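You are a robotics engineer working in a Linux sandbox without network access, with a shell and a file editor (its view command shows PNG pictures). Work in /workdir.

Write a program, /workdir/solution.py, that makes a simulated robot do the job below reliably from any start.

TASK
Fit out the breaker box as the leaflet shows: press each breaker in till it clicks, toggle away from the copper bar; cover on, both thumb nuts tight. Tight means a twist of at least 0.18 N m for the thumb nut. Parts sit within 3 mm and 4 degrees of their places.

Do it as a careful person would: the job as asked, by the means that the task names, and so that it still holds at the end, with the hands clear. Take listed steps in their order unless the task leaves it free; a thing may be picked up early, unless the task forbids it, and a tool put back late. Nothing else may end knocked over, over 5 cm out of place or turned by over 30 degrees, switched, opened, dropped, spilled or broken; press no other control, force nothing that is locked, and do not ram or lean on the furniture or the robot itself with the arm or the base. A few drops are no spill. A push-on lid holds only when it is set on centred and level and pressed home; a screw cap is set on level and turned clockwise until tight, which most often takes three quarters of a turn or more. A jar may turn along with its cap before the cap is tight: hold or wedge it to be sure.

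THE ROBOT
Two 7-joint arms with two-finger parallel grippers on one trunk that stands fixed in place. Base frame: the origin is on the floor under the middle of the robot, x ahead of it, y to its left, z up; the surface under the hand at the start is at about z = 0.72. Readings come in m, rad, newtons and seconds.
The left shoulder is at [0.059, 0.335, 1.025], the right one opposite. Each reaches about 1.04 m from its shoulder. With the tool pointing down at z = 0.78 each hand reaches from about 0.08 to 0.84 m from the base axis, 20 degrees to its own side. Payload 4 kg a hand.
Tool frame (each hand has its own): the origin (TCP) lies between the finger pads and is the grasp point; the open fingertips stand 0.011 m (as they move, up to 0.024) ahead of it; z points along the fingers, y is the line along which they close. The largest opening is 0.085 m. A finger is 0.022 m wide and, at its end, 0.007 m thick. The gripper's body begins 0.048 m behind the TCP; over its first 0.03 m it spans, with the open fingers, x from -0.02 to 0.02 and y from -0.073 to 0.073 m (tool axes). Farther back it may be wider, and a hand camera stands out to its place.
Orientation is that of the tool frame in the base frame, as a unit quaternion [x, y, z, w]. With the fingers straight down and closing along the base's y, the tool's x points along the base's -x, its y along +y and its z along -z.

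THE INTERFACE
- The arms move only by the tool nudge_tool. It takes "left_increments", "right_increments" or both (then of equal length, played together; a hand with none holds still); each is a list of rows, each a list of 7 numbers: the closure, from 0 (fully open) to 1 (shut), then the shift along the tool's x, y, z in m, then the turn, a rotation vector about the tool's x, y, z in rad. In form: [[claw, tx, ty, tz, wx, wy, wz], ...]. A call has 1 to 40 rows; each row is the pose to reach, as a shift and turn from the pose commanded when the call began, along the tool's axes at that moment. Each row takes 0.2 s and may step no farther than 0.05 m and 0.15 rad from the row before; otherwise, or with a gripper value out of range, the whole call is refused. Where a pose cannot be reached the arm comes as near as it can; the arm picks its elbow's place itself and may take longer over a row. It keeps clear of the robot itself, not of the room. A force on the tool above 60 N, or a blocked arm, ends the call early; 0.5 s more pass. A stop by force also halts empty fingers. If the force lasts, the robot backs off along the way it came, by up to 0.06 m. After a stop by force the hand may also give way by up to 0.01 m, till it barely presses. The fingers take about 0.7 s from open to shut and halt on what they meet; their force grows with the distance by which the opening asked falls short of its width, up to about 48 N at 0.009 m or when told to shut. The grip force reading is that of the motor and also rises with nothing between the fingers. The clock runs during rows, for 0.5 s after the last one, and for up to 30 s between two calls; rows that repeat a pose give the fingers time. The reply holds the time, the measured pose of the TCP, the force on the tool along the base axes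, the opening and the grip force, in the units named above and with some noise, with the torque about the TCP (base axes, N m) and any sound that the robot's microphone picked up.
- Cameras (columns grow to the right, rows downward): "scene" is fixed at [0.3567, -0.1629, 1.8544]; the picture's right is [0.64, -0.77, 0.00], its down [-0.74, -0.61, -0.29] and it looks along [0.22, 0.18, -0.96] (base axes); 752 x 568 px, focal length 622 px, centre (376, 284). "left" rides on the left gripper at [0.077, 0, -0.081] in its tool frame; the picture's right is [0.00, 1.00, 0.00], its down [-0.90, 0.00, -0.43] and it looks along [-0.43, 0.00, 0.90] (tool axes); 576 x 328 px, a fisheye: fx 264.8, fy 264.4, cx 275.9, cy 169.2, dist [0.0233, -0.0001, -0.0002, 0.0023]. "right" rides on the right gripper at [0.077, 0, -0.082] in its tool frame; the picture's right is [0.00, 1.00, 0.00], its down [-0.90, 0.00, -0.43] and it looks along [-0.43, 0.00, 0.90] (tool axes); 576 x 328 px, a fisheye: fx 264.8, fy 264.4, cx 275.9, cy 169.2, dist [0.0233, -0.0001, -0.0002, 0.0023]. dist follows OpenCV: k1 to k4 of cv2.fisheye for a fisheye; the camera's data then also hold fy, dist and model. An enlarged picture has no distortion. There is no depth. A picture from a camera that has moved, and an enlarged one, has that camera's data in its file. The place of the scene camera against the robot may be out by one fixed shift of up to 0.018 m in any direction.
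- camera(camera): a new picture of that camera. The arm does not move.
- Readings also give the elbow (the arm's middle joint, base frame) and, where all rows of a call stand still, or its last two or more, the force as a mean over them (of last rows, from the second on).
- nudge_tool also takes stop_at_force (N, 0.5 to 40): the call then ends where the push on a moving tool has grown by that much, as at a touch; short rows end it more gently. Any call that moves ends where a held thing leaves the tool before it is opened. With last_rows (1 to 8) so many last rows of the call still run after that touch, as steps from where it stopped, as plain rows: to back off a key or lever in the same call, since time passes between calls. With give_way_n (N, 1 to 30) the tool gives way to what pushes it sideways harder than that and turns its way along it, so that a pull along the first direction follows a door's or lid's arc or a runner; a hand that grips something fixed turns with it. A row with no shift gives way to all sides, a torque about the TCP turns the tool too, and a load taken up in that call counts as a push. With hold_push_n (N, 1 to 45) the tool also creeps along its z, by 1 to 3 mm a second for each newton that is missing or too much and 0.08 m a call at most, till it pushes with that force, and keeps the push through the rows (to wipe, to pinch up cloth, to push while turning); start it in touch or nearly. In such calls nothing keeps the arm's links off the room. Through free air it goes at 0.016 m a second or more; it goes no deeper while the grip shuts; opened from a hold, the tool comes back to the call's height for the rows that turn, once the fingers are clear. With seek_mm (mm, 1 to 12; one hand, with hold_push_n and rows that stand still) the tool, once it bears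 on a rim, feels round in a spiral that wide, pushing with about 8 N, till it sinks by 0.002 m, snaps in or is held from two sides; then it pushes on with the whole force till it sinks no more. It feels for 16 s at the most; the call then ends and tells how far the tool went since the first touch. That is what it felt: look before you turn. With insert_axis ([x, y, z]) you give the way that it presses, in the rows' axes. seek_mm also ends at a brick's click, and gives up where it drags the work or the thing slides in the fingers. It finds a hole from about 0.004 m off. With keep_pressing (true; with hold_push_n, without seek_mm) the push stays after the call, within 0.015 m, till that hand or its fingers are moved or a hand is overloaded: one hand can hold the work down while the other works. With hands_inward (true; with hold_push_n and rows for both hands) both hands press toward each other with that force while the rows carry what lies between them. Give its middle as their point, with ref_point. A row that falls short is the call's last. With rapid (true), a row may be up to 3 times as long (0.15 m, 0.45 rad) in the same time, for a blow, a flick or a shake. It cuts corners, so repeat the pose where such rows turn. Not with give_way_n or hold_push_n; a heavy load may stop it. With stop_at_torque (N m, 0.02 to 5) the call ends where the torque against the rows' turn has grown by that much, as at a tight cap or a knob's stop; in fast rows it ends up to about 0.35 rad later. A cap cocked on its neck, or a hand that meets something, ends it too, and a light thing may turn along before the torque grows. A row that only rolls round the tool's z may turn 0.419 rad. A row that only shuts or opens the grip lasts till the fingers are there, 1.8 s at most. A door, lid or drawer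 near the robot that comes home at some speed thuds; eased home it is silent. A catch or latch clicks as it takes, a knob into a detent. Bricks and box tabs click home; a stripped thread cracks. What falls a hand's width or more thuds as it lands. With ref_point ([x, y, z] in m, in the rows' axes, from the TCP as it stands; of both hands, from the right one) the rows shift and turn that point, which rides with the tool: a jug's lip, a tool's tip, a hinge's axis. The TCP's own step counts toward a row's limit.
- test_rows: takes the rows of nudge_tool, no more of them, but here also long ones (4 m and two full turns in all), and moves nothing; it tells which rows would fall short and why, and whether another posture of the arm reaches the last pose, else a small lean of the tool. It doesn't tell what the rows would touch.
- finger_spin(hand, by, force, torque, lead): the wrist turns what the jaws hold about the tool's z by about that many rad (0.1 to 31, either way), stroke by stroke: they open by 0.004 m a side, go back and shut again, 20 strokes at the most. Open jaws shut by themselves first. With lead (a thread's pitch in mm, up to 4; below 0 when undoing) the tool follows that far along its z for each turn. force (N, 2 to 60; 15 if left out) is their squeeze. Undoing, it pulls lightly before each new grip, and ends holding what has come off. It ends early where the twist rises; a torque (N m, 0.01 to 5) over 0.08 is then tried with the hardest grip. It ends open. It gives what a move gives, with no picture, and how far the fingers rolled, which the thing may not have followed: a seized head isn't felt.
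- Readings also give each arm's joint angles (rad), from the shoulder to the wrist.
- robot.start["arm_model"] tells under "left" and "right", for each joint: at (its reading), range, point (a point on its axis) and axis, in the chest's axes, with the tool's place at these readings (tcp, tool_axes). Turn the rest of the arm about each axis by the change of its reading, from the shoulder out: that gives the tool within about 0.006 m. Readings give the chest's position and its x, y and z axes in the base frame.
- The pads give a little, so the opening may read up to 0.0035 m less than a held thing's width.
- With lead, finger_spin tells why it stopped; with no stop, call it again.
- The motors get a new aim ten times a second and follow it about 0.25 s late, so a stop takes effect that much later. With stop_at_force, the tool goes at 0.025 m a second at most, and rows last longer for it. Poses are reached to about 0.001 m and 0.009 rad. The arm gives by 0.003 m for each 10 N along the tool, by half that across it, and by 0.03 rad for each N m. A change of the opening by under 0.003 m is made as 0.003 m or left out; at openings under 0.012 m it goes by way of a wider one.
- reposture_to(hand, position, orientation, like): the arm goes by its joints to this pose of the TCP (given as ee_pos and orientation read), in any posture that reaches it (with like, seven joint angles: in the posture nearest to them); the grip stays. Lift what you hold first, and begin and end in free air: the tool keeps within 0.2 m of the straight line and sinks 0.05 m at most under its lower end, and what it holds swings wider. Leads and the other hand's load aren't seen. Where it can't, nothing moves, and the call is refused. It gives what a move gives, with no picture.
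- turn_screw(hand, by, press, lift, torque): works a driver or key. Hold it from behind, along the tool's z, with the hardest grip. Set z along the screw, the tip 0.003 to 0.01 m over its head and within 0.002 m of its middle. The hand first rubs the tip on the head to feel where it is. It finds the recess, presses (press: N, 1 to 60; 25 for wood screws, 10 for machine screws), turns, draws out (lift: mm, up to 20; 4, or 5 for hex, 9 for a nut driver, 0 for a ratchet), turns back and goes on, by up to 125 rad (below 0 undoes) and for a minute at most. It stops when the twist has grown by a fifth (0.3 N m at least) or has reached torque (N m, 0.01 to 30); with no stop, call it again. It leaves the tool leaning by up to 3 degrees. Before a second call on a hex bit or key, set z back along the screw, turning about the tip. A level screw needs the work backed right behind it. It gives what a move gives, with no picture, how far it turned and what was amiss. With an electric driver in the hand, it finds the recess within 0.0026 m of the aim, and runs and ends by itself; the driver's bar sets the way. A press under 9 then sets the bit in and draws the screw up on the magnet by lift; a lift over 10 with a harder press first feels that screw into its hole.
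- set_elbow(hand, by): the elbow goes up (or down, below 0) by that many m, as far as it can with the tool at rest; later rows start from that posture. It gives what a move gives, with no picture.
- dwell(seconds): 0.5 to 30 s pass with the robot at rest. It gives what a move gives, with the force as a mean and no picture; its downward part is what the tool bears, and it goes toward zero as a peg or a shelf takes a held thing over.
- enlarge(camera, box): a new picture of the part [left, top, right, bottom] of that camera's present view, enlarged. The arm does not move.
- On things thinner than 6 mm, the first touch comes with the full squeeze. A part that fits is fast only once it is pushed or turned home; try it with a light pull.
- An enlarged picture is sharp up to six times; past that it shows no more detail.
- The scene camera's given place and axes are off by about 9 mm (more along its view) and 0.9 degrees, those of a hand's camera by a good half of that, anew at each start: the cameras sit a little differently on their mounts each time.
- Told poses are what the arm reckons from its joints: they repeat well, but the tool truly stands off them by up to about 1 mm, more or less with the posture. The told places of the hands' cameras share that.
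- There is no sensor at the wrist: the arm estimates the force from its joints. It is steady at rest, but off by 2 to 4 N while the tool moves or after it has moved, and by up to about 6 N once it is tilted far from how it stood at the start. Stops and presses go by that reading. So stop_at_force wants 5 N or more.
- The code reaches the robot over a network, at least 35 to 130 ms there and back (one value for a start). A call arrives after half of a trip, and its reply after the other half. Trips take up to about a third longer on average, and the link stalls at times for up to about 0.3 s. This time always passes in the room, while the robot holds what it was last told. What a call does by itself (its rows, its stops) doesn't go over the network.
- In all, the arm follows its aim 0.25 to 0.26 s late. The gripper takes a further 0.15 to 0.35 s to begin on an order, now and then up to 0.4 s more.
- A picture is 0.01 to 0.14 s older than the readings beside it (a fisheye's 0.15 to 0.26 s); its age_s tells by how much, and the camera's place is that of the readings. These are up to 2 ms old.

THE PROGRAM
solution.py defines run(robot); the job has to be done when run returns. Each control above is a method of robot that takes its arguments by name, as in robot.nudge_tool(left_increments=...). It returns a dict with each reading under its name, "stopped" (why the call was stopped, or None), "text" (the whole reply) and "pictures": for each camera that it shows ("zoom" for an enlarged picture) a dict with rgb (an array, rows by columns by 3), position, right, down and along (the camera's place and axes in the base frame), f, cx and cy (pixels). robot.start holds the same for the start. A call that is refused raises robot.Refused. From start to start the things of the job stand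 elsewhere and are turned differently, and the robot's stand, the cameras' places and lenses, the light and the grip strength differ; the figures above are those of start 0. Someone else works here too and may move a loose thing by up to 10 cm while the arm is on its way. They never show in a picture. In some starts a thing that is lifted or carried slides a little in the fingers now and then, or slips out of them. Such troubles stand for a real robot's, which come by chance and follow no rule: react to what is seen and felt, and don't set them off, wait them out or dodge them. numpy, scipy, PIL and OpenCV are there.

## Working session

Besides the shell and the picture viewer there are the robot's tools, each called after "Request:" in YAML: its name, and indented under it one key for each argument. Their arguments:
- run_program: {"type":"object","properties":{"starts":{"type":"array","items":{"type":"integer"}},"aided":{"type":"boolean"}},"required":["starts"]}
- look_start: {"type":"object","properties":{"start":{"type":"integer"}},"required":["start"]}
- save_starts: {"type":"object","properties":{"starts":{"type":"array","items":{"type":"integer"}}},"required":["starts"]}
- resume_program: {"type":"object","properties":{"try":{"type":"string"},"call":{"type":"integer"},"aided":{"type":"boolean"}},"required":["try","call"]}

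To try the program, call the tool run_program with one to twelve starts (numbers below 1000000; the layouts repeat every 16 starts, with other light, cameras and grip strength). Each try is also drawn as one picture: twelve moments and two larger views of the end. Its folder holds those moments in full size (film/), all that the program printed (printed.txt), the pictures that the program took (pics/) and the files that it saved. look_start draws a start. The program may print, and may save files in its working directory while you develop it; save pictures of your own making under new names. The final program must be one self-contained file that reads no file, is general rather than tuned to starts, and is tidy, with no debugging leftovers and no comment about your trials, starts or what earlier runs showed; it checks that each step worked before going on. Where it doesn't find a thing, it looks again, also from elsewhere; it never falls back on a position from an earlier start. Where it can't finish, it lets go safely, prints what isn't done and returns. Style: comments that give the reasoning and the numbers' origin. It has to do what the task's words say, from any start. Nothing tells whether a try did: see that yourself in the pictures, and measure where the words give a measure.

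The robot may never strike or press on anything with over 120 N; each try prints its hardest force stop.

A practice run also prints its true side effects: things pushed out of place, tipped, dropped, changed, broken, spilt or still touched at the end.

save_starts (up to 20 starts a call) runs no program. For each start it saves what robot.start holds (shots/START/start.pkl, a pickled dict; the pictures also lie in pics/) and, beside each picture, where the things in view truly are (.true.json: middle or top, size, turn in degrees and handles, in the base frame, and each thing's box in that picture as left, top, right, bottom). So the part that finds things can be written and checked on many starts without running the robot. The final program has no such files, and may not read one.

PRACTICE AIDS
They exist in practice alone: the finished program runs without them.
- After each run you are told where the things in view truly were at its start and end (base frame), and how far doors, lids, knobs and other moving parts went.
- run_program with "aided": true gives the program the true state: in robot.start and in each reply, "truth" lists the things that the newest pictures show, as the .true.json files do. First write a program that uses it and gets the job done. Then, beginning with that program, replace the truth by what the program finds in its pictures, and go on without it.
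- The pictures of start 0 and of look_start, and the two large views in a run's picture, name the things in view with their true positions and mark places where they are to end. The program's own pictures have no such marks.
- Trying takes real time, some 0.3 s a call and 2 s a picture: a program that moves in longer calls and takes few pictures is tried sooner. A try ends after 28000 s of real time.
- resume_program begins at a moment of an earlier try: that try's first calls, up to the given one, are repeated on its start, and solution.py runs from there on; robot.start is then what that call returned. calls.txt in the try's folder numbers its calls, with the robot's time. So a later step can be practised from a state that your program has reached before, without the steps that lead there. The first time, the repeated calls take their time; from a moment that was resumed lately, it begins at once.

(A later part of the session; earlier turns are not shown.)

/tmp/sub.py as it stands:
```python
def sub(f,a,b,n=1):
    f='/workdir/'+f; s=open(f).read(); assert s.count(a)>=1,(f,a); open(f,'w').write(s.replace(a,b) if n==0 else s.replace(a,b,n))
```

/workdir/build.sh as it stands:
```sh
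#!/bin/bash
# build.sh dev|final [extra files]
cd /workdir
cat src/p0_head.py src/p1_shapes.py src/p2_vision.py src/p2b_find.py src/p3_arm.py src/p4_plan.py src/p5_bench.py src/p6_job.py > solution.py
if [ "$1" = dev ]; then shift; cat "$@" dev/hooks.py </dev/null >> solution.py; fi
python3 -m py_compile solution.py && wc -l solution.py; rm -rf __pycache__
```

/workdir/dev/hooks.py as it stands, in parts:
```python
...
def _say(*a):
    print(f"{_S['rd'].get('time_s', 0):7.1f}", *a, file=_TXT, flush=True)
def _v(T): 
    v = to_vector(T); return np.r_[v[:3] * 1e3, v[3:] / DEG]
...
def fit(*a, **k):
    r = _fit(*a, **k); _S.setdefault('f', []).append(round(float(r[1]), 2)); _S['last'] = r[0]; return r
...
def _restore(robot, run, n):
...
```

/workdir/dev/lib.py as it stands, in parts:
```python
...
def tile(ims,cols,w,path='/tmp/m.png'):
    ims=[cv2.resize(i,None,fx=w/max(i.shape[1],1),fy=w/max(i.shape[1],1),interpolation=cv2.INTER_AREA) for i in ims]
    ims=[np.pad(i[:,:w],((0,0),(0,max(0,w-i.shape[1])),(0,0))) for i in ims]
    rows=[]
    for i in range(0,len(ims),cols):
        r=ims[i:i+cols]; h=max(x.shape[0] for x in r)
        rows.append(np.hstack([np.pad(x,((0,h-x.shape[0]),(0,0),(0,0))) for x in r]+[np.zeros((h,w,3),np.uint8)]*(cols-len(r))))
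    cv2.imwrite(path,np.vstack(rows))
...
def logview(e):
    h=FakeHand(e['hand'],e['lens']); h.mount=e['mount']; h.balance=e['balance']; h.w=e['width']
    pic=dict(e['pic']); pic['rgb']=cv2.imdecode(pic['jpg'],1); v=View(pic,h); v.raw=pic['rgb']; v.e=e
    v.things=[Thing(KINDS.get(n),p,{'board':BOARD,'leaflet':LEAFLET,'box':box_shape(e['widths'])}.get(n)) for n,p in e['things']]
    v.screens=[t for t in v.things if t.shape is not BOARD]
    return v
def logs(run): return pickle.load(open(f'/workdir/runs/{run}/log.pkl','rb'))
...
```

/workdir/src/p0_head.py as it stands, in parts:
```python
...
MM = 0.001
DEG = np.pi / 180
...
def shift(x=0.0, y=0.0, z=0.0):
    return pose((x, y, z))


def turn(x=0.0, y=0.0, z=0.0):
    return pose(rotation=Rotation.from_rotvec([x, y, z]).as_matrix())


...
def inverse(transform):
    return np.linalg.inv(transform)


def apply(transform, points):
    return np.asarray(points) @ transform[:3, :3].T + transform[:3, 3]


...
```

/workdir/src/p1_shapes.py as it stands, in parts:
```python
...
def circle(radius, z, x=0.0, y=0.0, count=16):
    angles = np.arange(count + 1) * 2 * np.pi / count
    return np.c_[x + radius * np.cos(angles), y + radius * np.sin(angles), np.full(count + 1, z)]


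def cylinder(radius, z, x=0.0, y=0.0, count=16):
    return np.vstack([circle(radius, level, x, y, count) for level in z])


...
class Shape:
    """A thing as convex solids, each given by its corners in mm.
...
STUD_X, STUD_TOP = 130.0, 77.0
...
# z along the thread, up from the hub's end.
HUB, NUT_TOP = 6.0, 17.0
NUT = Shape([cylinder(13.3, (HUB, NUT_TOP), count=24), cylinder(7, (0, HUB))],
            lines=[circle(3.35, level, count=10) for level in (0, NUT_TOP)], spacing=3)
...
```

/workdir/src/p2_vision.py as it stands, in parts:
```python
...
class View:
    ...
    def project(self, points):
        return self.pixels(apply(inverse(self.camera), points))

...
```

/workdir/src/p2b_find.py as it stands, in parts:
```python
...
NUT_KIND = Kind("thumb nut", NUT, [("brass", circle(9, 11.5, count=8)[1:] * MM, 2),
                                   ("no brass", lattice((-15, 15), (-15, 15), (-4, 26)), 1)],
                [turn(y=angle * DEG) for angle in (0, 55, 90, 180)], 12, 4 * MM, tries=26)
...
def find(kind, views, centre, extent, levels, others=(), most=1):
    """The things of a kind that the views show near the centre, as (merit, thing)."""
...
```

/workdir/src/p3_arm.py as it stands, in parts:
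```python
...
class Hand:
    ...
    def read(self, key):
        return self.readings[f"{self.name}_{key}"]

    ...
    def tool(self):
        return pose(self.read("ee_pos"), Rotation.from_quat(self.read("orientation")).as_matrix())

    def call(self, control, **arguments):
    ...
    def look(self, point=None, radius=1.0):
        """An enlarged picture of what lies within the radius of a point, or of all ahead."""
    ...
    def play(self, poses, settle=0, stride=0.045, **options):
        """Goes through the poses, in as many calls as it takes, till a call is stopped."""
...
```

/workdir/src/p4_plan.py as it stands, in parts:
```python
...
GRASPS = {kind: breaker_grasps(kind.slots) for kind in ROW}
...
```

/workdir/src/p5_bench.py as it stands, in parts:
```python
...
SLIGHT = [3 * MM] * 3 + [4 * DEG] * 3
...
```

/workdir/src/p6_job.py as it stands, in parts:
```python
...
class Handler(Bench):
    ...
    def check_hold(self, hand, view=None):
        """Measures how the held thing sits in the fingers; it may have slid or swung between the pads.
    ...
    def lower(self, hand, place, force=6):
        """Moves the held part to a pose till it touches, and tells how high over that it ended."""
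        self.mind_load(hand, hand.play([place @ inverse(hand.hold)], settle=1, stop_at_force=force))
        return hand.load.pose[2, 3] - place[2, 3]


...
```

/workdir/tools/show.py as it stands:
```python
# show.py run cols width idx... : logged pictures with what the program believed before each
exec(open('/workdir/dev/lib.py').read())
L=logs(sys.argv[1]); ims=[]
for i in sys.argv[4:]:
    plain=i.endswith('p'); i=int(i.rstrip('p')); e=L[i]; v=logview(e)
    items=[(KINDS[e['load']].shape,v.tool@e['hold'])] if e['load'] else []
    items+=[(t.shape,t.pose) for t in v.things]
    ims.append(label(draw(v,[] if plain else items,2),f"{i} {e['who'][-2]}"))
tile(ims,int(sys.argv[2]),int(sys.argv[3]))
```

```bash
cd /workdir; ls runs | tail -3; sed -e "s/{'stop_at_force': \([0-9]*\)}/sf\1/" -e 's/  */ /g' runs/012_start17/log.txt | grep -v "lower ->" | cut -c1-170 | head -90
```

```text
011_start19
011_start29
012_start17
 1052.7 #486 pic 0 l _test run
 1054.8 #487 nudge_ l sf10 p [594.9 203.2 847. ] F [ 0.2 0.6 -1. ] w 26.9 
 1056.0 over 4 0 nut [ 3.4 -0.4 6.3] F [ 0. 0.7 -0.8] T [-18. 9. 11.]
 1057.2 #489 nudge_ l sf6 p [595.2 203.1 841.4] F [-1.1 0.6 1.1] w 26.9 row 2 (left hand): TOUCH
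 1057.2 touch nut [ 3.4 -0.2 0.4] F [-1.1 0.6 1.1] T [-3. -6. 5.]
 1059.5 #490 nudge_ l {'hold_push_n': 6} p [595.3 203. 839.8] F [-1.7 1.5 4.5] w 26.4 
 1059.5 push nut [ 3.5 -0. -1.2] F [-1.7 1.5 4.5] T [ -5. -37. -5.]
 1060.6 #491 nudge_ l sf8 p [595.4 202.7 844.5] F [0.2 2.3 0.6] w 26.4 
 1060.6 up nut [ 3.8 -0. 3.5] F [0.2 2.3 0.6] T [-33. 1. 5.]
 1061.6 #492 nudge_ l sf10 p [595.1 203.8 843.5] F [0.6 1.2 0.2] w 26.4 
 1062.8 over 3 0 nut [ 2.8 -0.7 2.5] F [ 0.7 1.5 -0.2] T [-27. 19. 1.]
 1063.9 #494 nudge_ l sf6 p [595.4 203.3 840. ] F [-0.8 1.4 1.8] w 26.4 row 1 (left hand): TOUCH
 1063.9 touch nut [ 3.3 -0.2 -1. ] F [-0.8 1.4 1.8] T [-27. -5. 9.]
 1066.1 #495 nudge_ l {'hold_push_n': 6} p [595.6 203.2 840. ] F [-0.5 0.7 6.1] w 26.4 
 1066.1 push nut [ 3.5 0.1 -1. ] F [-0.5 0.7 6.1] T [-22. -7. 9.]
 1067.3 #496 nudge_ l sf8 p [594.5 204.6 841.7] F [-3.4 2.4 2.5] w 26.0 row 2 (left hand): TOUCH
 1067.3 up nut [ 1.9 -1.1 0.7] F [-3.4 2.4 2.5] T [-12. 7. 0.]
 1068.3 #497 nudge_ l sf10 p [596.7 204.5 846.4] F [0.5 0. 0.8] w 26.0 
 1069.5 over 2 0 nut [2.2 1.3 5.3] F [ 0.7 -0.3 -0.2] T [ 11. -1. -11.]
 1070.7 #499 nudge_ l sf6 p [595.6 204.3 841.9] F [-2.5 1.5 2. ] w 26.0 row 1 (left hand): TOUCH
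 1070.7 touch nut [2.3 0.2 0.9] F [-2.5 1.5 2. ] T [ 4. -7. 19.]
 1072.9 #500 nudge_ l {'hold_push_n': 6} p [595.6 204.3 841.9] F [-4.6 0.8 6.1] w 26.0 
 1072.9 push nut [2.3 0.2 0.9] F [-4.6 0.8 6.1] T [ 8. -3. 22.]
 1074.2 #501 nudge_ l sf8 p [595.9 204.3 843.1] F [-0.7 2.4 3.2] w 26.0 row 2 (left hand): TOUCH
 1074.2 up nut [2.3 0.6 2.1] F [-0.7 2.4 3.2] T [-21. -14. 10.]
 1075.2 #502 nudge_ l sf10 p [594.8 204.8 846. ] F [-0.4 0.7 0.5] w 26.0 
 1076.3 over 1.2 0 nut [ 1.7 -0.5 4.9] F [-0.2 0.7 0.4] T [ 3. -7. -23.]
 1077.5 #504 nudge_ l sf6 p [595.9 204.5 843.2] F [-1.2 2. 1. ] w 26.0 row 1 (left hand): TOUCH
 1077.5 touch nut [1.9 0.3 2.2] F [-1.2 2. 1. ] T [-24. -11. -6.]
 1079.7 #505 nudge_ l {'hold_push_n': 6} p [595.9 204.6 843.2] F [-0.1 0.6 5.8] w 26.0 
 1079.7 push nut [1.9 0.5 2.2] F [-0.1 0.6 5.8] T [-13. -8. -5.]
 1080.8 #506 nudge_ l sf8 p [594.7 205.4 848.4] F [ 0. 1.5 -2.7] w 26.0 
 1080.8 up nut [ 1. -0.9 7.4] F [ 0. 1.5 -2.7] T [ -7. 0. -14.]
 1081.8 #507 nudge_ l sf10 p [595. 207.6 845.2] F [ 0.2 -0.6 0.2] w 26.0 
 1083.0 over -1.2 0 nut [-1. -0.8 4.3] F [ 0.4 -1.2 0.5] T [ -9. -26. 3.]
 1084.1 #509 nudge_ l sf6 p [595.6 206.6 843.9] F [ 3.7 -0.9 0.2] w 26.0 row 1 (left hand): TOUCH
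 1084.1 touch nut [0.2 0.2 2.9] F [ 3.7 -0.9 0.2] T [-35. 6. -1.]
 1086.3 #510 nudge_ l {'hold_push_n': 6} p [595.6 206.7 843.3] F [ 1.7 -5.3 6.5] w 26.0 
 1086.3 push nut [0.1 0. 2.3] F [ 1.7 -5.3 6.5] T [27. 13. -1.]
 1087.4 #511 nudge_ l sf8 p [594.4 208.8 847.1] F [ 0.7 1.9 -0.9] w 26.0 
 1087.4 up nut [-2.1 -1.4 6.1] F [ 0.7 1.9 -0.9] T [-40. 18. -15.]
 1088.5 #512 nudge_ l sf10 p [595.5 209.6 845.7] F [-1. 0.2 3.1] w 26.0 
 1089.7 over -2 0 nut [-3.1 0. 4.7] F [-0.8 0.4 3.4] T [-17. -15. 3.]
 1090.7 #514 nudge_ l sf6 p [595.3 209.8 845.7] F [-0.9 1.6 0.9] w 26.0 row 1 (left hand): TOUCH
 1090.7 touch nut [-3.3 -0.2 4.7] F [-0.9 1.6 0.9] T [-26. -10. 4.]
 1092.9 #515 nudge_ l {'hold_push_n': 6} p [595.1 210. 845.7] F [ 0.2 -0.9 5.7] w 26.0 
 1092.9 push nut [-3.6 -0.6 4.7] F [ 0.2 -0.9 5.7] T [-17. 16. -1.]
 1094.0 #516 nudge_ l sf8 p [594.5 210.3 850.4] F [-0.7 1. 1.4] w 26.0 
 1094.0 up nut [-4. -1.2 9.4] F [-0.7 1. 1.4] T [-14. 2. -26.]
 1095.1 #517 nudge_ l sf10 p [595. 210.2 845.5] F [-1.4 2.2 4.5] w 26.0 
 1096.3 over -3 0 nut [-3.7 -0.6 4.5] F [-1. 2.2 4.4] T [-37. -5. 4.]
 1097.3 #519 nudge_ l sf6 p [594.9 210.3 845.5] F [1.2 1.2 1.9] w 26.0 row 1 (left hand): TOUCH
 1097.3 touch nut [-3.9 -0.7 4.5] F [1.2 1.2 1.9] T [-17. 26. 5.]
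 1099.6 #520 nudge_ l {'hold_push_n': 6} p [595. 210.3 845.5] F [0.2 1.1 6.4] w 26.0 
 1099.6 push nut [-3.8 -0.6 4.5] F [0.2 1.1 6.4] T [-15. 32. 4.]
 1100.7 #521 nudge_ l sf8 p [595. 210.2 850.3] F [0.7 1.6 0.8] w 26.0 
 1100.7 up nut [-3.8 -0.6 9.3] F [0.7 1.6 0.8] T [-30. 6. 10.]
 1101.8 #522 nudge_ l sf10 p [597.3 207.1 844.2] F [-4.1 3.5 1.3] w 26.0 
 1103.0 over 0 3 nut [-0.7 1.8 3.2] F [-4.6 3.4 1.8] T [-21. 1. 11.]
 1104.1 #524 nudge_ l sf6 p [597.4 207.1 844.2] F [-3.1 3.2 2. ] w 26.0 row 1 (left hand): TOUCH
 1104.1 touch nut [-0.7 1.8 3.2] F [-3.1 3.2 2. ] T [-21. 7. 12.]
 1106.3 #525 nudge_ l {'hold_push_n': 6} p [597.4 207.1 844.2] F [-6. 4.2 5.9] w 26.0 
 1106.3 push nut [-0.7 1.8 3.2] F [-6. 4.2 5.9] T [-20. 10. 10.]
 1107.6 #526 nudge_ l sf8 p [597.8 207.2 844.7] F [0.1 2. 0.5] w 26.0 row 2 (left hand): TOUCH
 1107.6 up nut [-0.8 2.3 3.7] F [0.1 2. 0.5] T [-24. -7. 15.]
 1108.7 #527 nudge_ l sf10 p [596.9 206. 846.8] F [1.7 1.7 0.2] w 26.0 
 1109.9 over 0 2 nut [-0.1 1.7 5.5] F [ 1.4 -0.2 0.7] T [11. 25. -6.]
 1111.0 #529 nudge_ l sf6 p [597.6 206.5 845.3] F [-0.9 1.7 1.9] w 26.0 row 1 (left hand): TOUCH
 1111.0 touch nut [-0.1 2. 4.3] F [-0.9 1.7 1.9] T [-20. -4. 8.]
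 1113.2 #530 nudge_ l {'hold_push_n': 6} p [597.5 206.6 845.3] F [-0.3 2.4 4.2] w 26.0 
 1113.2 push nut [-0.2 2. 4.3] F [-0.3 2.4 4.2] T [-11. 4. 5.]
 1114.4 #531 nudge_ l sf8 p [596.9 206.3 850.9] F [0.5 2.1 1.6] w 26.0 
 1114.4 up nut [0.1 1.3 9.9] F [0.5 2.1 1.6] T [-32. 1. -13.]
 1115.5 #532 nudge_ l sf10 p [595. 206.8 846.7] F [4.7 0.8 2.9] w 26.0 
 1116.7 over 0 -2 nut [-0.1 -0.5 5.8] F [4.7 0.8 3.5] T [ 9. 2. 17.]
 1117.8 #534 nudge_ l sf6 p [594.1 206.3 849.1] F [0.6 1. 0.1] w 0.0 row 1 (left hand): TOUCH
 1119.0 TROUBLE in mind_load ('the thumb nut slipped in the left hand',) [594. 206.8 825.6]
 1119.0 Traceback (most recent call last):
 File "solution.py", line 1828, in run
 try: globals().get('_test', _run)(robot)
 ~~~~~~~~~~~~~~~~~~~~~~~~~~~~^^^^^^^
 File "solution.py", line 1719, in _test
 job.lower(hand, shift(z=-6 * MM) @ g); st(' touch')
 ~~~~~~~~~^^^^^^^^^^^^^^^^^^^^^^^^^^^^
 File "solution.py", line 1771, in g
 try: r = f(self, *a, **k)
 ~^^^^^^^^^^^^^^^
 File "solution.py", line 1590, in lower
 self.mind_load(hand, hand.play([place @ inverse(hand.hold)], settle=1, stop_at_force=force))
 ~~~~~~~~~~~~~~^^^^^^^^^^^^^^^^^^^^^^^^^^^^^^^^^^^^^^^^^^^^^^^^^^^^^^^^^^^^^^^^^^^^^^^^^^^^^^
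```

```bash
cd /workdir; cat > /tmp/x1.py <<'EOF'
def _test(robot):
    job = _restore(robot, '011_start17', 485); hand = job.hands[0]
    seat = shift(-STUD_X * MM, 0, STUD_TOP * MM); goal = job.box.pose @ seat
    def st(tag): _say(tag, 'nut', _v(inverse(goal) @ hand.tool @ hand.hold)[:3], 'F', np.array(hand.read('wrist_force')), 'Tz', round(hand.read('torque')[2], 2), 'q7', hand.read('joint angles')[6], 'w', hand.read('grip_width'))
    for dx, dy in OFFS:
        g = goal @ shift(dx * MM, dy * MM)
        hand.commanded = hand.tool
        job.lower(hand, shift(z=8 * MM) @ g, 10); job.check_hold(hand); hand.commanded = hand.tool
        job.lower(hand, shift(z=4 * MM) @ g, 10); st(f'over {dx} {dy}')
        job.lower(hand, shift(z=-6 * MM) @ g); st('  touch')
        hand.play([hand.commanded], settle=7, hold_push_n=6); st('  push')
        hand.look(apply(goal, (0, 0, 0)), 0.03)
        hand.play([hand.commanded @ turn(z=2.0)], settle=2, hold_push_n=6); st('  rolled')
        hand.play([hand.commanded], settle=7, hold_push_n=1); st('  eased')
        hand.commanded = hand.tool; z0 = hand.tool[2, 3]
        hand.play([shift(z=4 * MM) @ hand.commanded], settle=3); st('  pulled')
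        held = hand.tool[2, 3] - z0 < 2 * MM
        hand.play([shift(z=-4 * MM) @ hand.commanded], settle=3); st('  back')
        if (dx, dy) == OFFS[-1]: break
        hand.play([hand.commanded @ turn(z=-2.3)], settle=2); st('  unrolled')
        hand.play([shift(z=10 * MM) @ hand.commanded], settle=2, stop_at_force=15); st('  off')
        hand.play([hand.commanded @ turn(z=0.3)], settle=2)
    if not held: return
    for k in range(5):
        r = hand.call('finger_spin', hand='left', by=31, lead=1.0, torque=0.25); _say(r['text'][:330].replace('\n', ' | ')); st('spun')
        if r['stopped']: break
    for tq in (0.25, 0.35, 0.45, 0.6, 0.8, 1.2):
        r = hand.call('finger_spin', hand='left', by=3, lead=1.0, torque=tq); _say(r['text'][:100].replace('\n', ' | ')); st(f'spun {tq}')
OFFS = [(0, 0), (2, 0), (3.2, 0), (0, 0.1)]
EOF
./build.sh dev /tmp/x1.py
```

```text
1835 solution.py
```

Request:
resume_program:
  try: "011_start17"
  call: 485
  aided: true

```text
start 17: the program ran to its end; ended at 1134 s after 49 calls; force stops 0; side effects: panel nut b is still touched; picture: runs/013_start17/film.png
truly, at the start (base frame, m): breaker cover middle [0.595, -0.26, 0.753], turned -90.0 degrees; double breaker middle [0.829, 0.3, 0.751], turned -5.0 degrees; ground-fault breaker middle [0.541, 0.533, 0.742], turned 90.0 degrees; single breaker middle [0.741, 0.49, 0.744], turned 162.0 degrees; single breaker middle [0.744, 0.289, 0.744], turned 122.0 degrees; ground-fault breaker middle [0.684, 0.404, 0.744], turned 92.0 degrees; single breaker middle [0.648, 0.327, 0.744], turned 128.0 degrees; single breaker middle [0.459, 0.257, 0.74], turned -180.0 degrees; thumb nut middle [0.734, -0.071, 0.74], turned -94.0 degrees; thumb nut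 middle [0.765, -0.21, 0.74], turned 83.0 degrees; breaker box middle [0.595, 0.08, 0.771], turned -90.0 degrees; breaker box kit board middle [0.64, 0.04, 0.73], turned -90.0 degrees
truly, at the end (base frame, m): breaker cover middle [0.596, 0.08, 0.811], turned -90.0 degrees; double breaker middle [0.596, 0.156, 0.782], turned -90.0 degrees; ground-fault breaker middle [0.596, 0.042, 0.782], turned -90.0 degrees; single breaker middle [0.596, 0.016, 0.782], turned -90.0 degrees; single breaker middle [0.596, 0.067, 0.782], turned -90.0 degrees; ground-fault breaker middle [0.596, 0.118, 0.782], turned -90.0 degrees; single breaker middle [0.596, 0.093, 0.782], turned -90.0 degrees; single breaker middle [0.596, -0.009, 0.782], turned -90.0 degrees; thumb nut middle [0.734, -0.071, 0.74], turned -94.0 degrees; thumb nut middle [0.597, 0.204, 0.818], turned 10.0 degrees; breaker box middle [0.596, 0.08, 0.771], turned -90.0 degrees; breaker box kit board middle [0.64, 0.04, 0.73], turned -90.0 degrees; breaker box leaflet middle [0.902, 0.04, 0.853], turned -90.0 degrees
```

```bash
cd /workdir; sed -e 's/  */ /g' runs/013_start17/log.txt | grep -v "lower ->\|nudge_\| pic " | cut -c1-170; grep -c . runs/013_start17/log.txt; grep "heard" runs/013_start17/log.txt | cut -c1-200; python3 tools/show.py 013_start17 4 450 0 1 3 5 7 6; python3 tools/show.py 012_start17 1 600 0p; cp /tmp/m.png /tmp/m2.png; python3 tools/show.py 013_start17 3 500 0 1p 3p 5p 7p 6
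```

```text
 1054.6 hold True 0.99 0.99 1 [ 2.6 -0. -2.9 0. 0.4 -0. ]
 1055.8 over 0 0 nut [ 0.2 -0. 4.5] F [-1. 0.9 0.6] Tz 0.13 q7 -1.333 w 0.0269
 1056.9 touch nut [0.2 0.3 4.3] F [-0.3 0.2 2.6] Tz 0.11 q7 -1.335 w 0.0269
 1059.1 push nut [0.3 0.4 4.3] F [-0.6 0.2 4.7] Tz 0.1 q7 -1.335 w 0.0269
 1063.3 rolled nut [5.1 2.4 4.2] F [-2.1 0.5 4.1] Tz -0.04 q7 0.344 w 0.0269
 1065.5 eased nut [4.2 2.7 4.3] F [-0.6 1.7 -0.3] Tz -0.09 q7 0.344 w 0.0269
 1066.9 pulled nut [4.3 3.3 7.3] F [-1. 2.4 -0.4] Tz -0.19 q7 0.342 w 0.0269
 1068.3 back nut [4.3 3.3 4.2] F [ 1.2 2.2 -0.3] Tz 0.01 q7 0.344 w 0.0269
 1072.7 unrolled nut [ 0.7 -0.2 4.2] F [-0.7 0.9 0.8] Tz 0.0 q7 -1.614 w 0.0269
 1074.1 off nut [ 0.5 -0.7 13.9] F [ 0.3 -0.6 -0.2] Tz -0.02 q7 -1.621 w 0.0269
 1076.7 hold True 0.99 0.99 1 [ 2.7 -0. -3.4 0. 1.1 -0. ]
 1077.9 over 2 0 nut [2.3 0.1 4.5] F [0.2 0.1 1.6] Tz 0.11 q7 -1.356 w 0.0269
 1078.9 touch nut [2.2 0. 4.3] F [0.1 0.4 0.7] Tz 0.05 q7 -1.356 w 0.0269
 1081.1 push nut [2.3 0.2 4.3] F [-1.6 0.9 5.9] Tz 0.04 q7 -1.358 w 0.0269
 1085.3 rolled nut [7.7 3.7 4.8] F [-2.5 -1.2 6.2] Tz 0.03 q7 0.318 w 0.0269
 1087.5 eased nut [6.4 3.9 4.5] F [0.4 0.6 0.7] Tz -0.09 q7 0.318 w 0.0269
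 1088.9 pulled nut [6.5 3.6 8.4] F [0.6 0.7 0.5] Tz -0.14 q7 0.316 w 0.0269
 1090.3 back nut [6.6 3.8 4.7] F [-0.2 -0.4 2.2] Tz 0.22 q7 0.318 w 0.0269
 1094.7 unrolled nut [ 2.3 -0.4 4.4] F [-0.6 0.7 1.8] Tz -0.13 q7 -1.639 w 0.0269
 1096.1 off nut [ 2.2 -0.3 14.6] F [ 0.9 0.4 -0.8] Tz -0.27 q7 -1.646 w 0.0269
 1098.8 hold True 1.0 1.0 1 [ 2.7 -0. -3.8 0. 1.9 -0. ]
 1099.9 over 3.2 0 nut [3.3 0.2 5. ] F [-0.7 1.1 1.6] Tz 0.03 q7 -1.368 w 0.0269
 1101.0 touch nut [3.2 0.1 4.9] F [-0.5 0.6 1.4] Tz -0.01 q7 -1.368 w 0.0264
 1103.2 push nut [3.3 0.2 4.9] F [-1.6 0.7 5. ] Tz 0.0 q7 -1.37 w 0.0264
 1107.3 rolled nut [9. 3.7 5.3] F [-3. 0.2 5.5] Tz -0.04 q7 0.311 w 0.0264
 1109.5 eased nut [7.7 3.9 5.9] F [-0.5 1. 0.3] Tz -0.08 q7 0.311 w 0.0264
 1110.9 pulled nut [7.6 3.6 9.9] F [0.3 1.2 1.6] Tz -0.27 q7 0.311 w 0.0264
 1112.3 back nut [8.5 3.6 5.7] F [-0.6 1.1 0.7] Tz -0.03 q7 0.309 w 0.0264
 1116.7 unrolled nut [ 3.1 -0.4 5.8] F [ 0.6 -0.3 0.6] Tz 0.03 q7 -1.644 w 0.0264
 1118.1 off nut [ 2.9 -0.8 15.9] F [ 0.7 1.4 -1.4] Tz -0.02 q7 -1.651 w 0.0264
 1120.9 hold True 1.0 1.0 1 [ 2.7 -0. -4. 0. 2.2 -0. ]
 1122.0 over 0 0.1 nut [-0.2 0.7 5.1] F [0.3 1.6 3.4] Tz 0.1 q7 -1.375 w 0.0264
 1123.1 touch nut [0.1 0.4 5. ] F [-0.3 0.5 1.7] Tz 0.13 q7 -1.374 w 0.0264
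 1125.3 push nut [0.1 0.7 5. ] F [-1.2 0.8 5. ] Tz 0.13 q7 -1.375 w 0.0264
 1129.4 rolled nut [6.4 3.6 5.4] F [-2.6 0.9 3.8] Tz -0.04 q7 0.305 w 0.0264
 1131.6 eased nut [5.4 4.4 6.3] F [ 1. 1. -0.2] Tz 0.03 q7 0.307 w 0.0264
 1133.0 pulled nut [5.3 3.9 9.8] F [0. 0.1 0.3] Tz -0.22 q7 0.305 w 0.0264
 1134.4 back nut [5.3 3.9 5.5] F [0.8 2.5 0.8] Tz 0.12 q7 0.307 w 0.0264
 1134.4 END cpu 1.196498961
86
```

View /tmp/m.png

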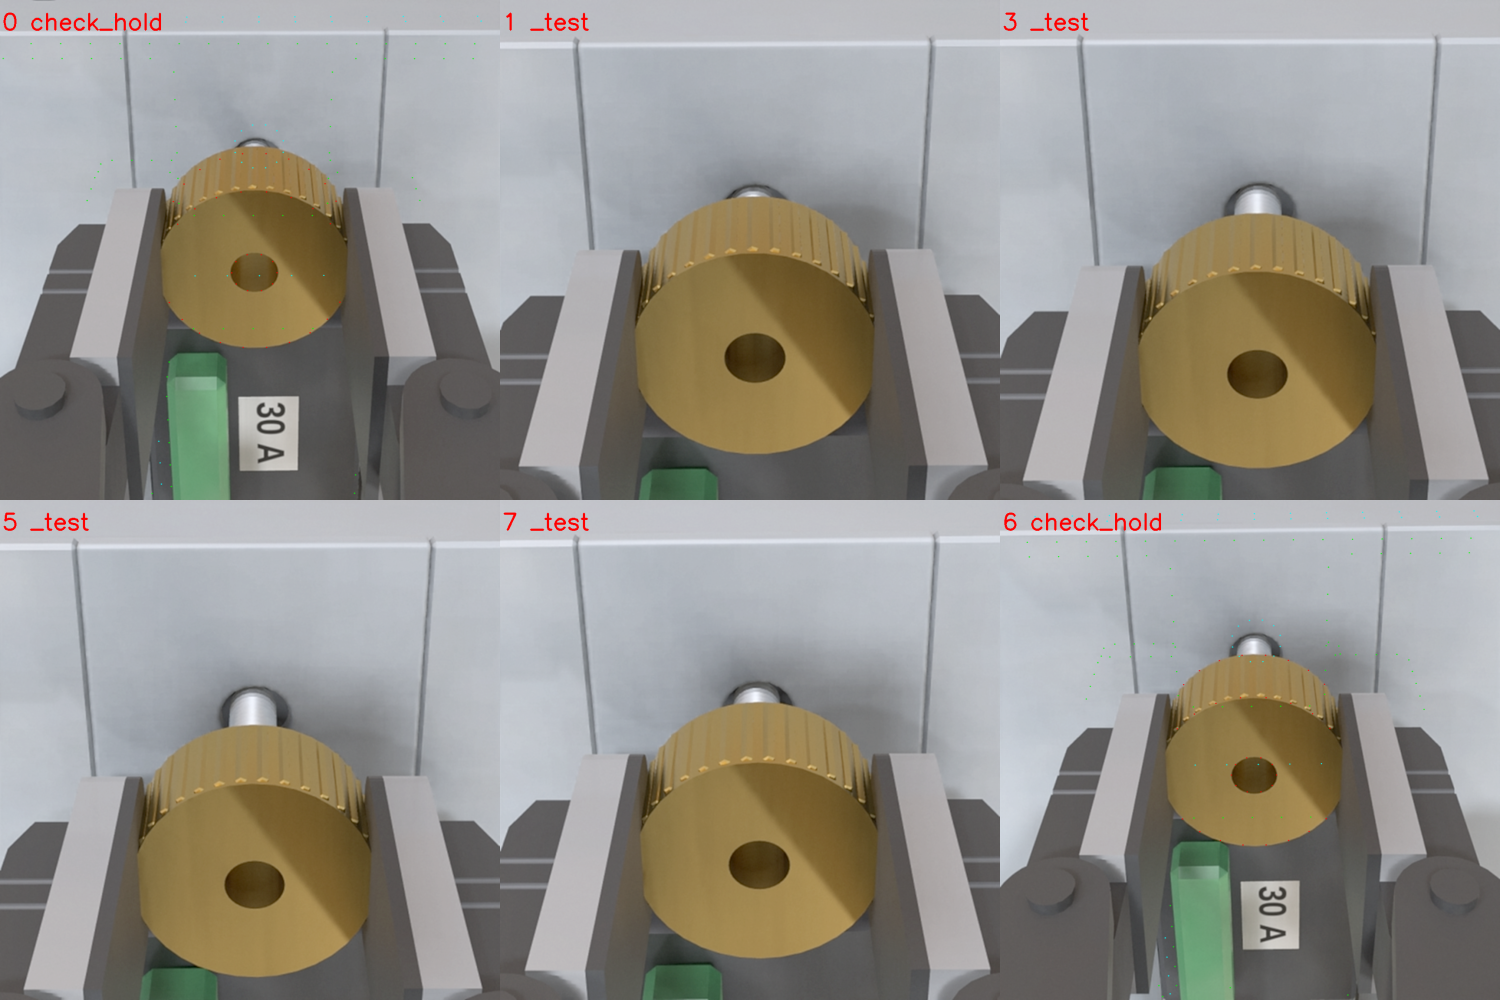

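```bash
cd /workdir; cat > /tmp/t25.py <<'EOF'
exec(open('/workdir/dev/lib.py').read())
L=logs('013_start17'); v=logview(L[1])
L9=logs('011_start19'); a=logview(L9[29]); b=logview(L9[31])
ims=[cv2.resize(v.raw[:,:,::-1][int(v.size[1]*.3):int(v.size[1]*.95),int(v.size[0]*.2):int(v.size[0]*.8)],None,fx=3,fy=3,interpolation=cv2.INTER_CUBIC)]
for w in (a,b):
    px=w.project(np.array([[.816,-.351,.733]]))[0].astype(int); ims.append(cv2.resize(w.raw[px[1]-28:px[1]+28,px[0]-28:px[0]+28,::-1],None,fx=12,fy=12,interpolation=cv2.INTER_CUBIC))
print(v.size); tile(ims,3,620)
held=[(logview(e),e['hold']) for e in logs('011_start17') if e['load']=='thumb nut' and abs((logview(e).tool@e['hold'])[2,2])>.99]
held=[(v,h) for v,h in held if h[2,2]<-.99]+[(logview(L[0]),L[0]['hold'])]
nominal=inverse(GRASPS[NUT_KIND][0].tool)
side=[logview(L9[i]) for i in (29,31,27)]
P0=find(NUT_KIND,side,np.array([.816,-.351]),(.03,.03),[.727])[0][1].pose
for r,hub,hole in ((13.45,4,3.35),(13.3,6,3.35),(13.45,5,3.35),(13.45,6,3.35),(13,5,3.35),(13,4,3.35),(13.2,5,3.35),(13.45,5,3.1),(13.45,5,3.5)):
    S=Shape([cylinder(r,(hub,17),count=24),cylinder(7,(0,hub))],lines=[circle(hole,l,count=10) for l in (0,17)],spacing=3); o=[]
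    for v,h in held:
        p,s=fit(S,v.tool@h,[v],[4*MM,.3*MM,4*MM,.4*DEG,8*DEG,.4*DEG],(4,3,2,1,.7,.7),(),v.tool[:3,:3]); H=inverse(v.tool)@p
        o.append(np.r_[(apply(H,(0,0,.012))-apply(nominal,(0,0,.012)))[[0,2]]*1e3,H[0,2]/DEG,s])
    p,s=fit(S,P0,side,SLIGHT if 'SLIGHT' in globals() else [3*MM]*3+[4*DEG]*3,(3,2,1.5,1,.7,.7))
    print(r,hub,hole,len(o),np.mean(o,0),np.std(o,0),'zoom',o[-1],'side',round(s,2),apply(p,S.middle)*1e3)
EOF
python3 /tmp/t25.py
```

```text
[576 576]
13.45 4 3.35 5 [0.18 0.3  1.56 0.99] [0.09 0.16 0.2  0.02] zoom [0.26 0.09 1.75 1.  ] side 0.83 [ 816.38 -350.53  735.58]
13.3 6 3.35 5 [ 2.71 -2.71 -0.57  0.99] [0.2  0.2  0.24 0.01] zoom [ 2.77 -2.9  -0.41  0.99] side 0.83 [ 816.29 -350.71  736.11]
13.45 5 3.35 5 [ 1.12 -0.77  0.37  0.99] [0.14 0.17 0.21 0.01] zoom [ 1.19 -0.96  0.53  1.  ] side 0.83 [ 816.43 -350.66  735.88]
13.45 6 3.35 5 [ 2.13 -1.93 -0.82  0.99] [0.21 0.2  0.26 0.02] zoom [ 2.17 -2.09 -0.65  1.  ] side 0.84 [ 816.32 -350.63  735.76]
13 5 3.35 5 [ 2.94 -3.23  1.02  0.99] [0.17 0.21 0.23 0.02] zoom [ 3.03 -3.44  1.21  1.  ] side 0.79 [ 816.44 -351.19  735.77]
13 4 3.35 5 [ 1.97 -2.11  2.29  0.99] [0.12 0.15 0.22 0.01] zoom [ 2.05 -2.31  2.47  1.  ] side 0.77 [ 816.33 -350.74  736.62]
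13.2 5 3.35 5 [ 2.1  -2.09  0.76  0.99] [0.15 0.22 0.19 0.02] zoom [ 2.22 -2.34  0.91  1.  ] side 0.84 [ 816.39 -350.73  736.28]
13.45 5 3.1 5 [ 1.14 -0.79  0.44  0.99] [0.12 0.15 0.23 0.01] zoom [ 1.2  -0.97  0.59  1.  ] side 0.83 [ 816.42 -350.66  735.88]
13.45 5 3.5 5 [ 1.08 -0.71  0.29  0.99] [0.14 0.17 0.2  0.02] zoom [ 1.16 -0.91  0.46  1.  ] side 0.83 [ 816.43 -350.66  735.87]
```

View /tmp/m.png

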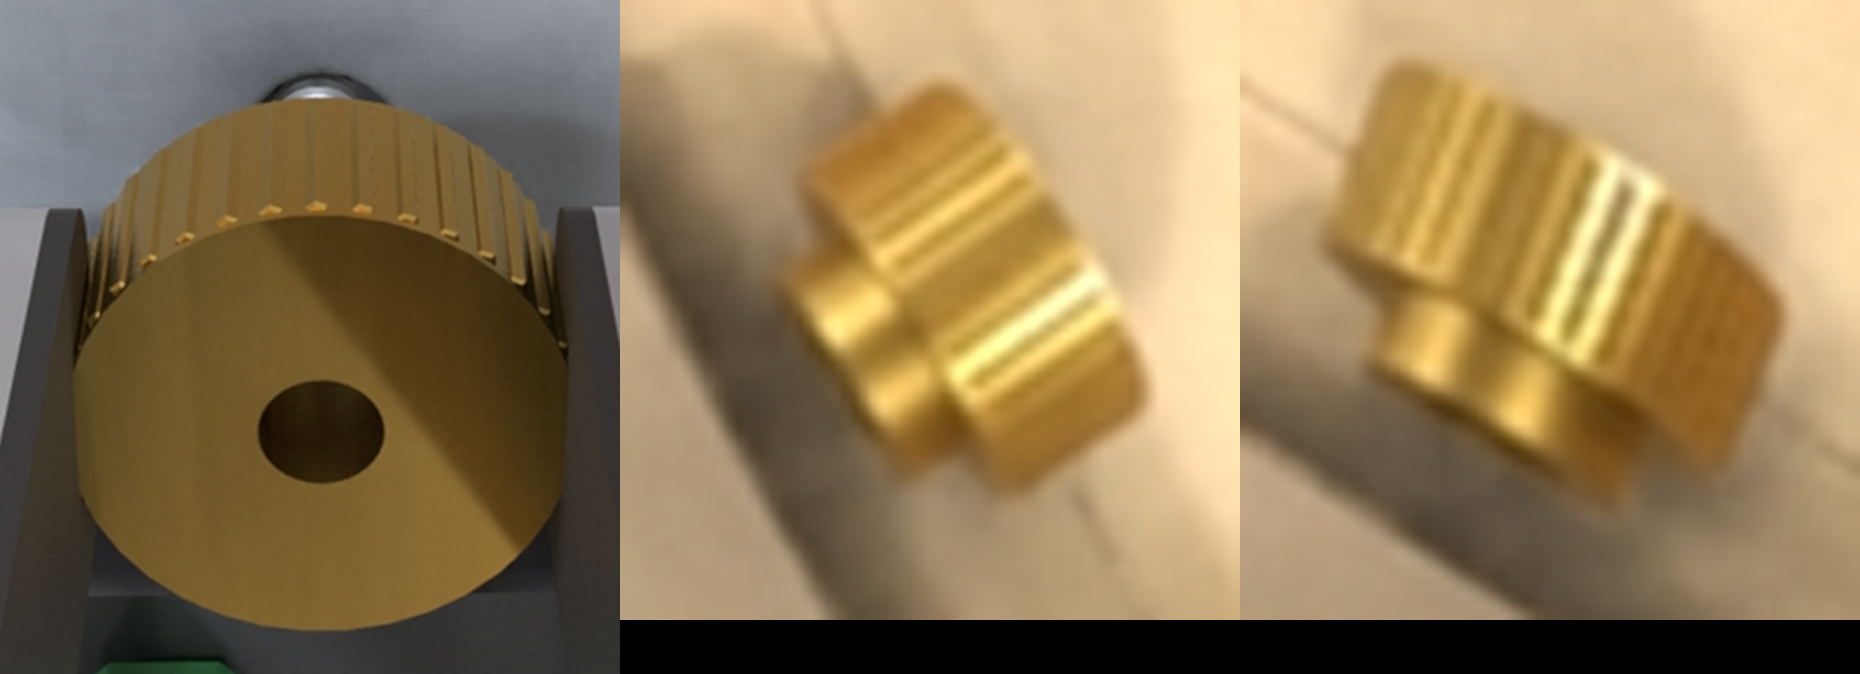

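```bash
cd /workdir; python3 - <<'EOF'
exec(open('/tmp/sub.py').read())
sub('src/p1_shapes.py','''HUB, NUT_TOP = 6.0, 17.0
NUT = Shape([cylinder(13.3, (HUB, NUT_TOP), count=24), cylinder(7, (0, HUB))],''','''HUB, NUT_TOP = 5.0, 17.0
NUT = Shape([cylinder(13.7, (HUB, NUT_TOP), count=24), cylinder(8, (0, HUB))],''')
EOF
sed -i 's/^for r,hub,hole in .*/for r,hub,hole in ((13.7,5,3.35),(13.8,5.3,3.35)):/; s/cylinder(7,/cylinder(8,/' /tmp/t25.py; python3 /tmp/t25.py
sed -i 's/^OFFS = .*/OFFS = [(0, 0), (1.5, 0), (-1.5, 0), (0, 1.5), (0, -1.5), (-2.5, 0), (0, 0.1)]/' /tmp/x1.py; sed -i "s/'q7', hand.read('joint angles')\[6\], 'w', hand.read('grip_width')/'p', hand.tool[:3, 3] * 1e3/" /tmp/x1.py; sed -i '/hand.look(apply(goal/d' /tmp/x1.py; ./build.sh dev /tmp/x1.py
```

```text
[576 576]
13.7 5 3.35 5 [ 0.16  0.52 -0.05  0.99] [0.13 0.11 0.23 0.01] zoom [0.18 0.4  0.14 1.  ] side 0.91 [ 816.49 -350.29  734.22]
13.8 5.3 3.35 5 [ 0.11  0.64 -0.61  0.99] [0.15 0.12 0.25 0.01] zoom [ 0.14  0.5  -0.44  1.  ] side 0.92 [ 816.54 -350.25  734.08]
1834 solution.py
```

Request:
resume_program:
  try: "011_start17"
  call: 485
  aided: true

```text
start 17: the program ran to its end; ended at 1518 s after 90 calls; force stops 0; side effects: none; picture: runs/014_start17/film.png
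truly, at the start (base frame, m): breaker cover middle [0.595, -0.26, 0.753], turned -90.0 degrees; double breaker middle [0.829, 0.3, 0.751], turned -5.0 degrees; ground-fault breaker middle [0.541, 0.533, 0.742], turned 90.0 degrees; single breaker middle [0.741, 0.49, 0.744], turned 162.0 degrees; single breaker middle [0.744, 0.289, 0.744], turned 122.0 degrees; ground-fault breaker middle [0.684, 0.404, 0.744], turned 92.0 degrees; single breaker middle [0.648, 0.327, 0.744], turned 128.0 degrees; single breaker middle [0.459, 0.257, 0.74], turned -180.0 degrees; thumb nut middle [0.734, -0.071, 0.74], turned -94.0 degrees; thumb nut middle [0.765, -0.21, 0.74], turned 83.0 degrees; breaker box middle [0.595, 0.08, 0.771], turned -90.0 degrees; breaker box kit board middle [0.64, 0.04, 0.73], turned -90.0 degrees
truly, at the end (base frame, m): breaker cover middle [0.596, 0.079, 0.811], turned -90.0 degrees; double breaker middle [0.596, 0.156, 0.782], turned -90.0 degrees; ground-fault breaker middle [0.596, 0.042, 0.782], turned -90.0 degrees; single breaker middle [0.596, 0.016, 0.782], turned -90.0 degrees; single breaker middle [0.596, 0.067, 0.782], turned -90.0 degrees; ground-fault breaker middle [0.596, 0.118, 0.782], turned -90.0 degrees; single breaker middle [0.596, 0.092, 0.782], turned -90.0 degrees; single breaker middle [0.596, -0.009, 0.782], turned -90.0 degrees; thumb nut middle [0.735, -0.071, 0.74], turned -94.0 degrees; thumb nut middle [0.595, 0.209, 0.809], turned 94.0 degrees; breaker box middle [0.596, 0.08, 0.771], turned -90.0 degrees; breaker box kit board middle [0.64, 0.04, 0.73], turned -90.0 degrees; breaker box leaflet middle [0.902, 0.04, 0.853], turned -90.0 degrees
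```

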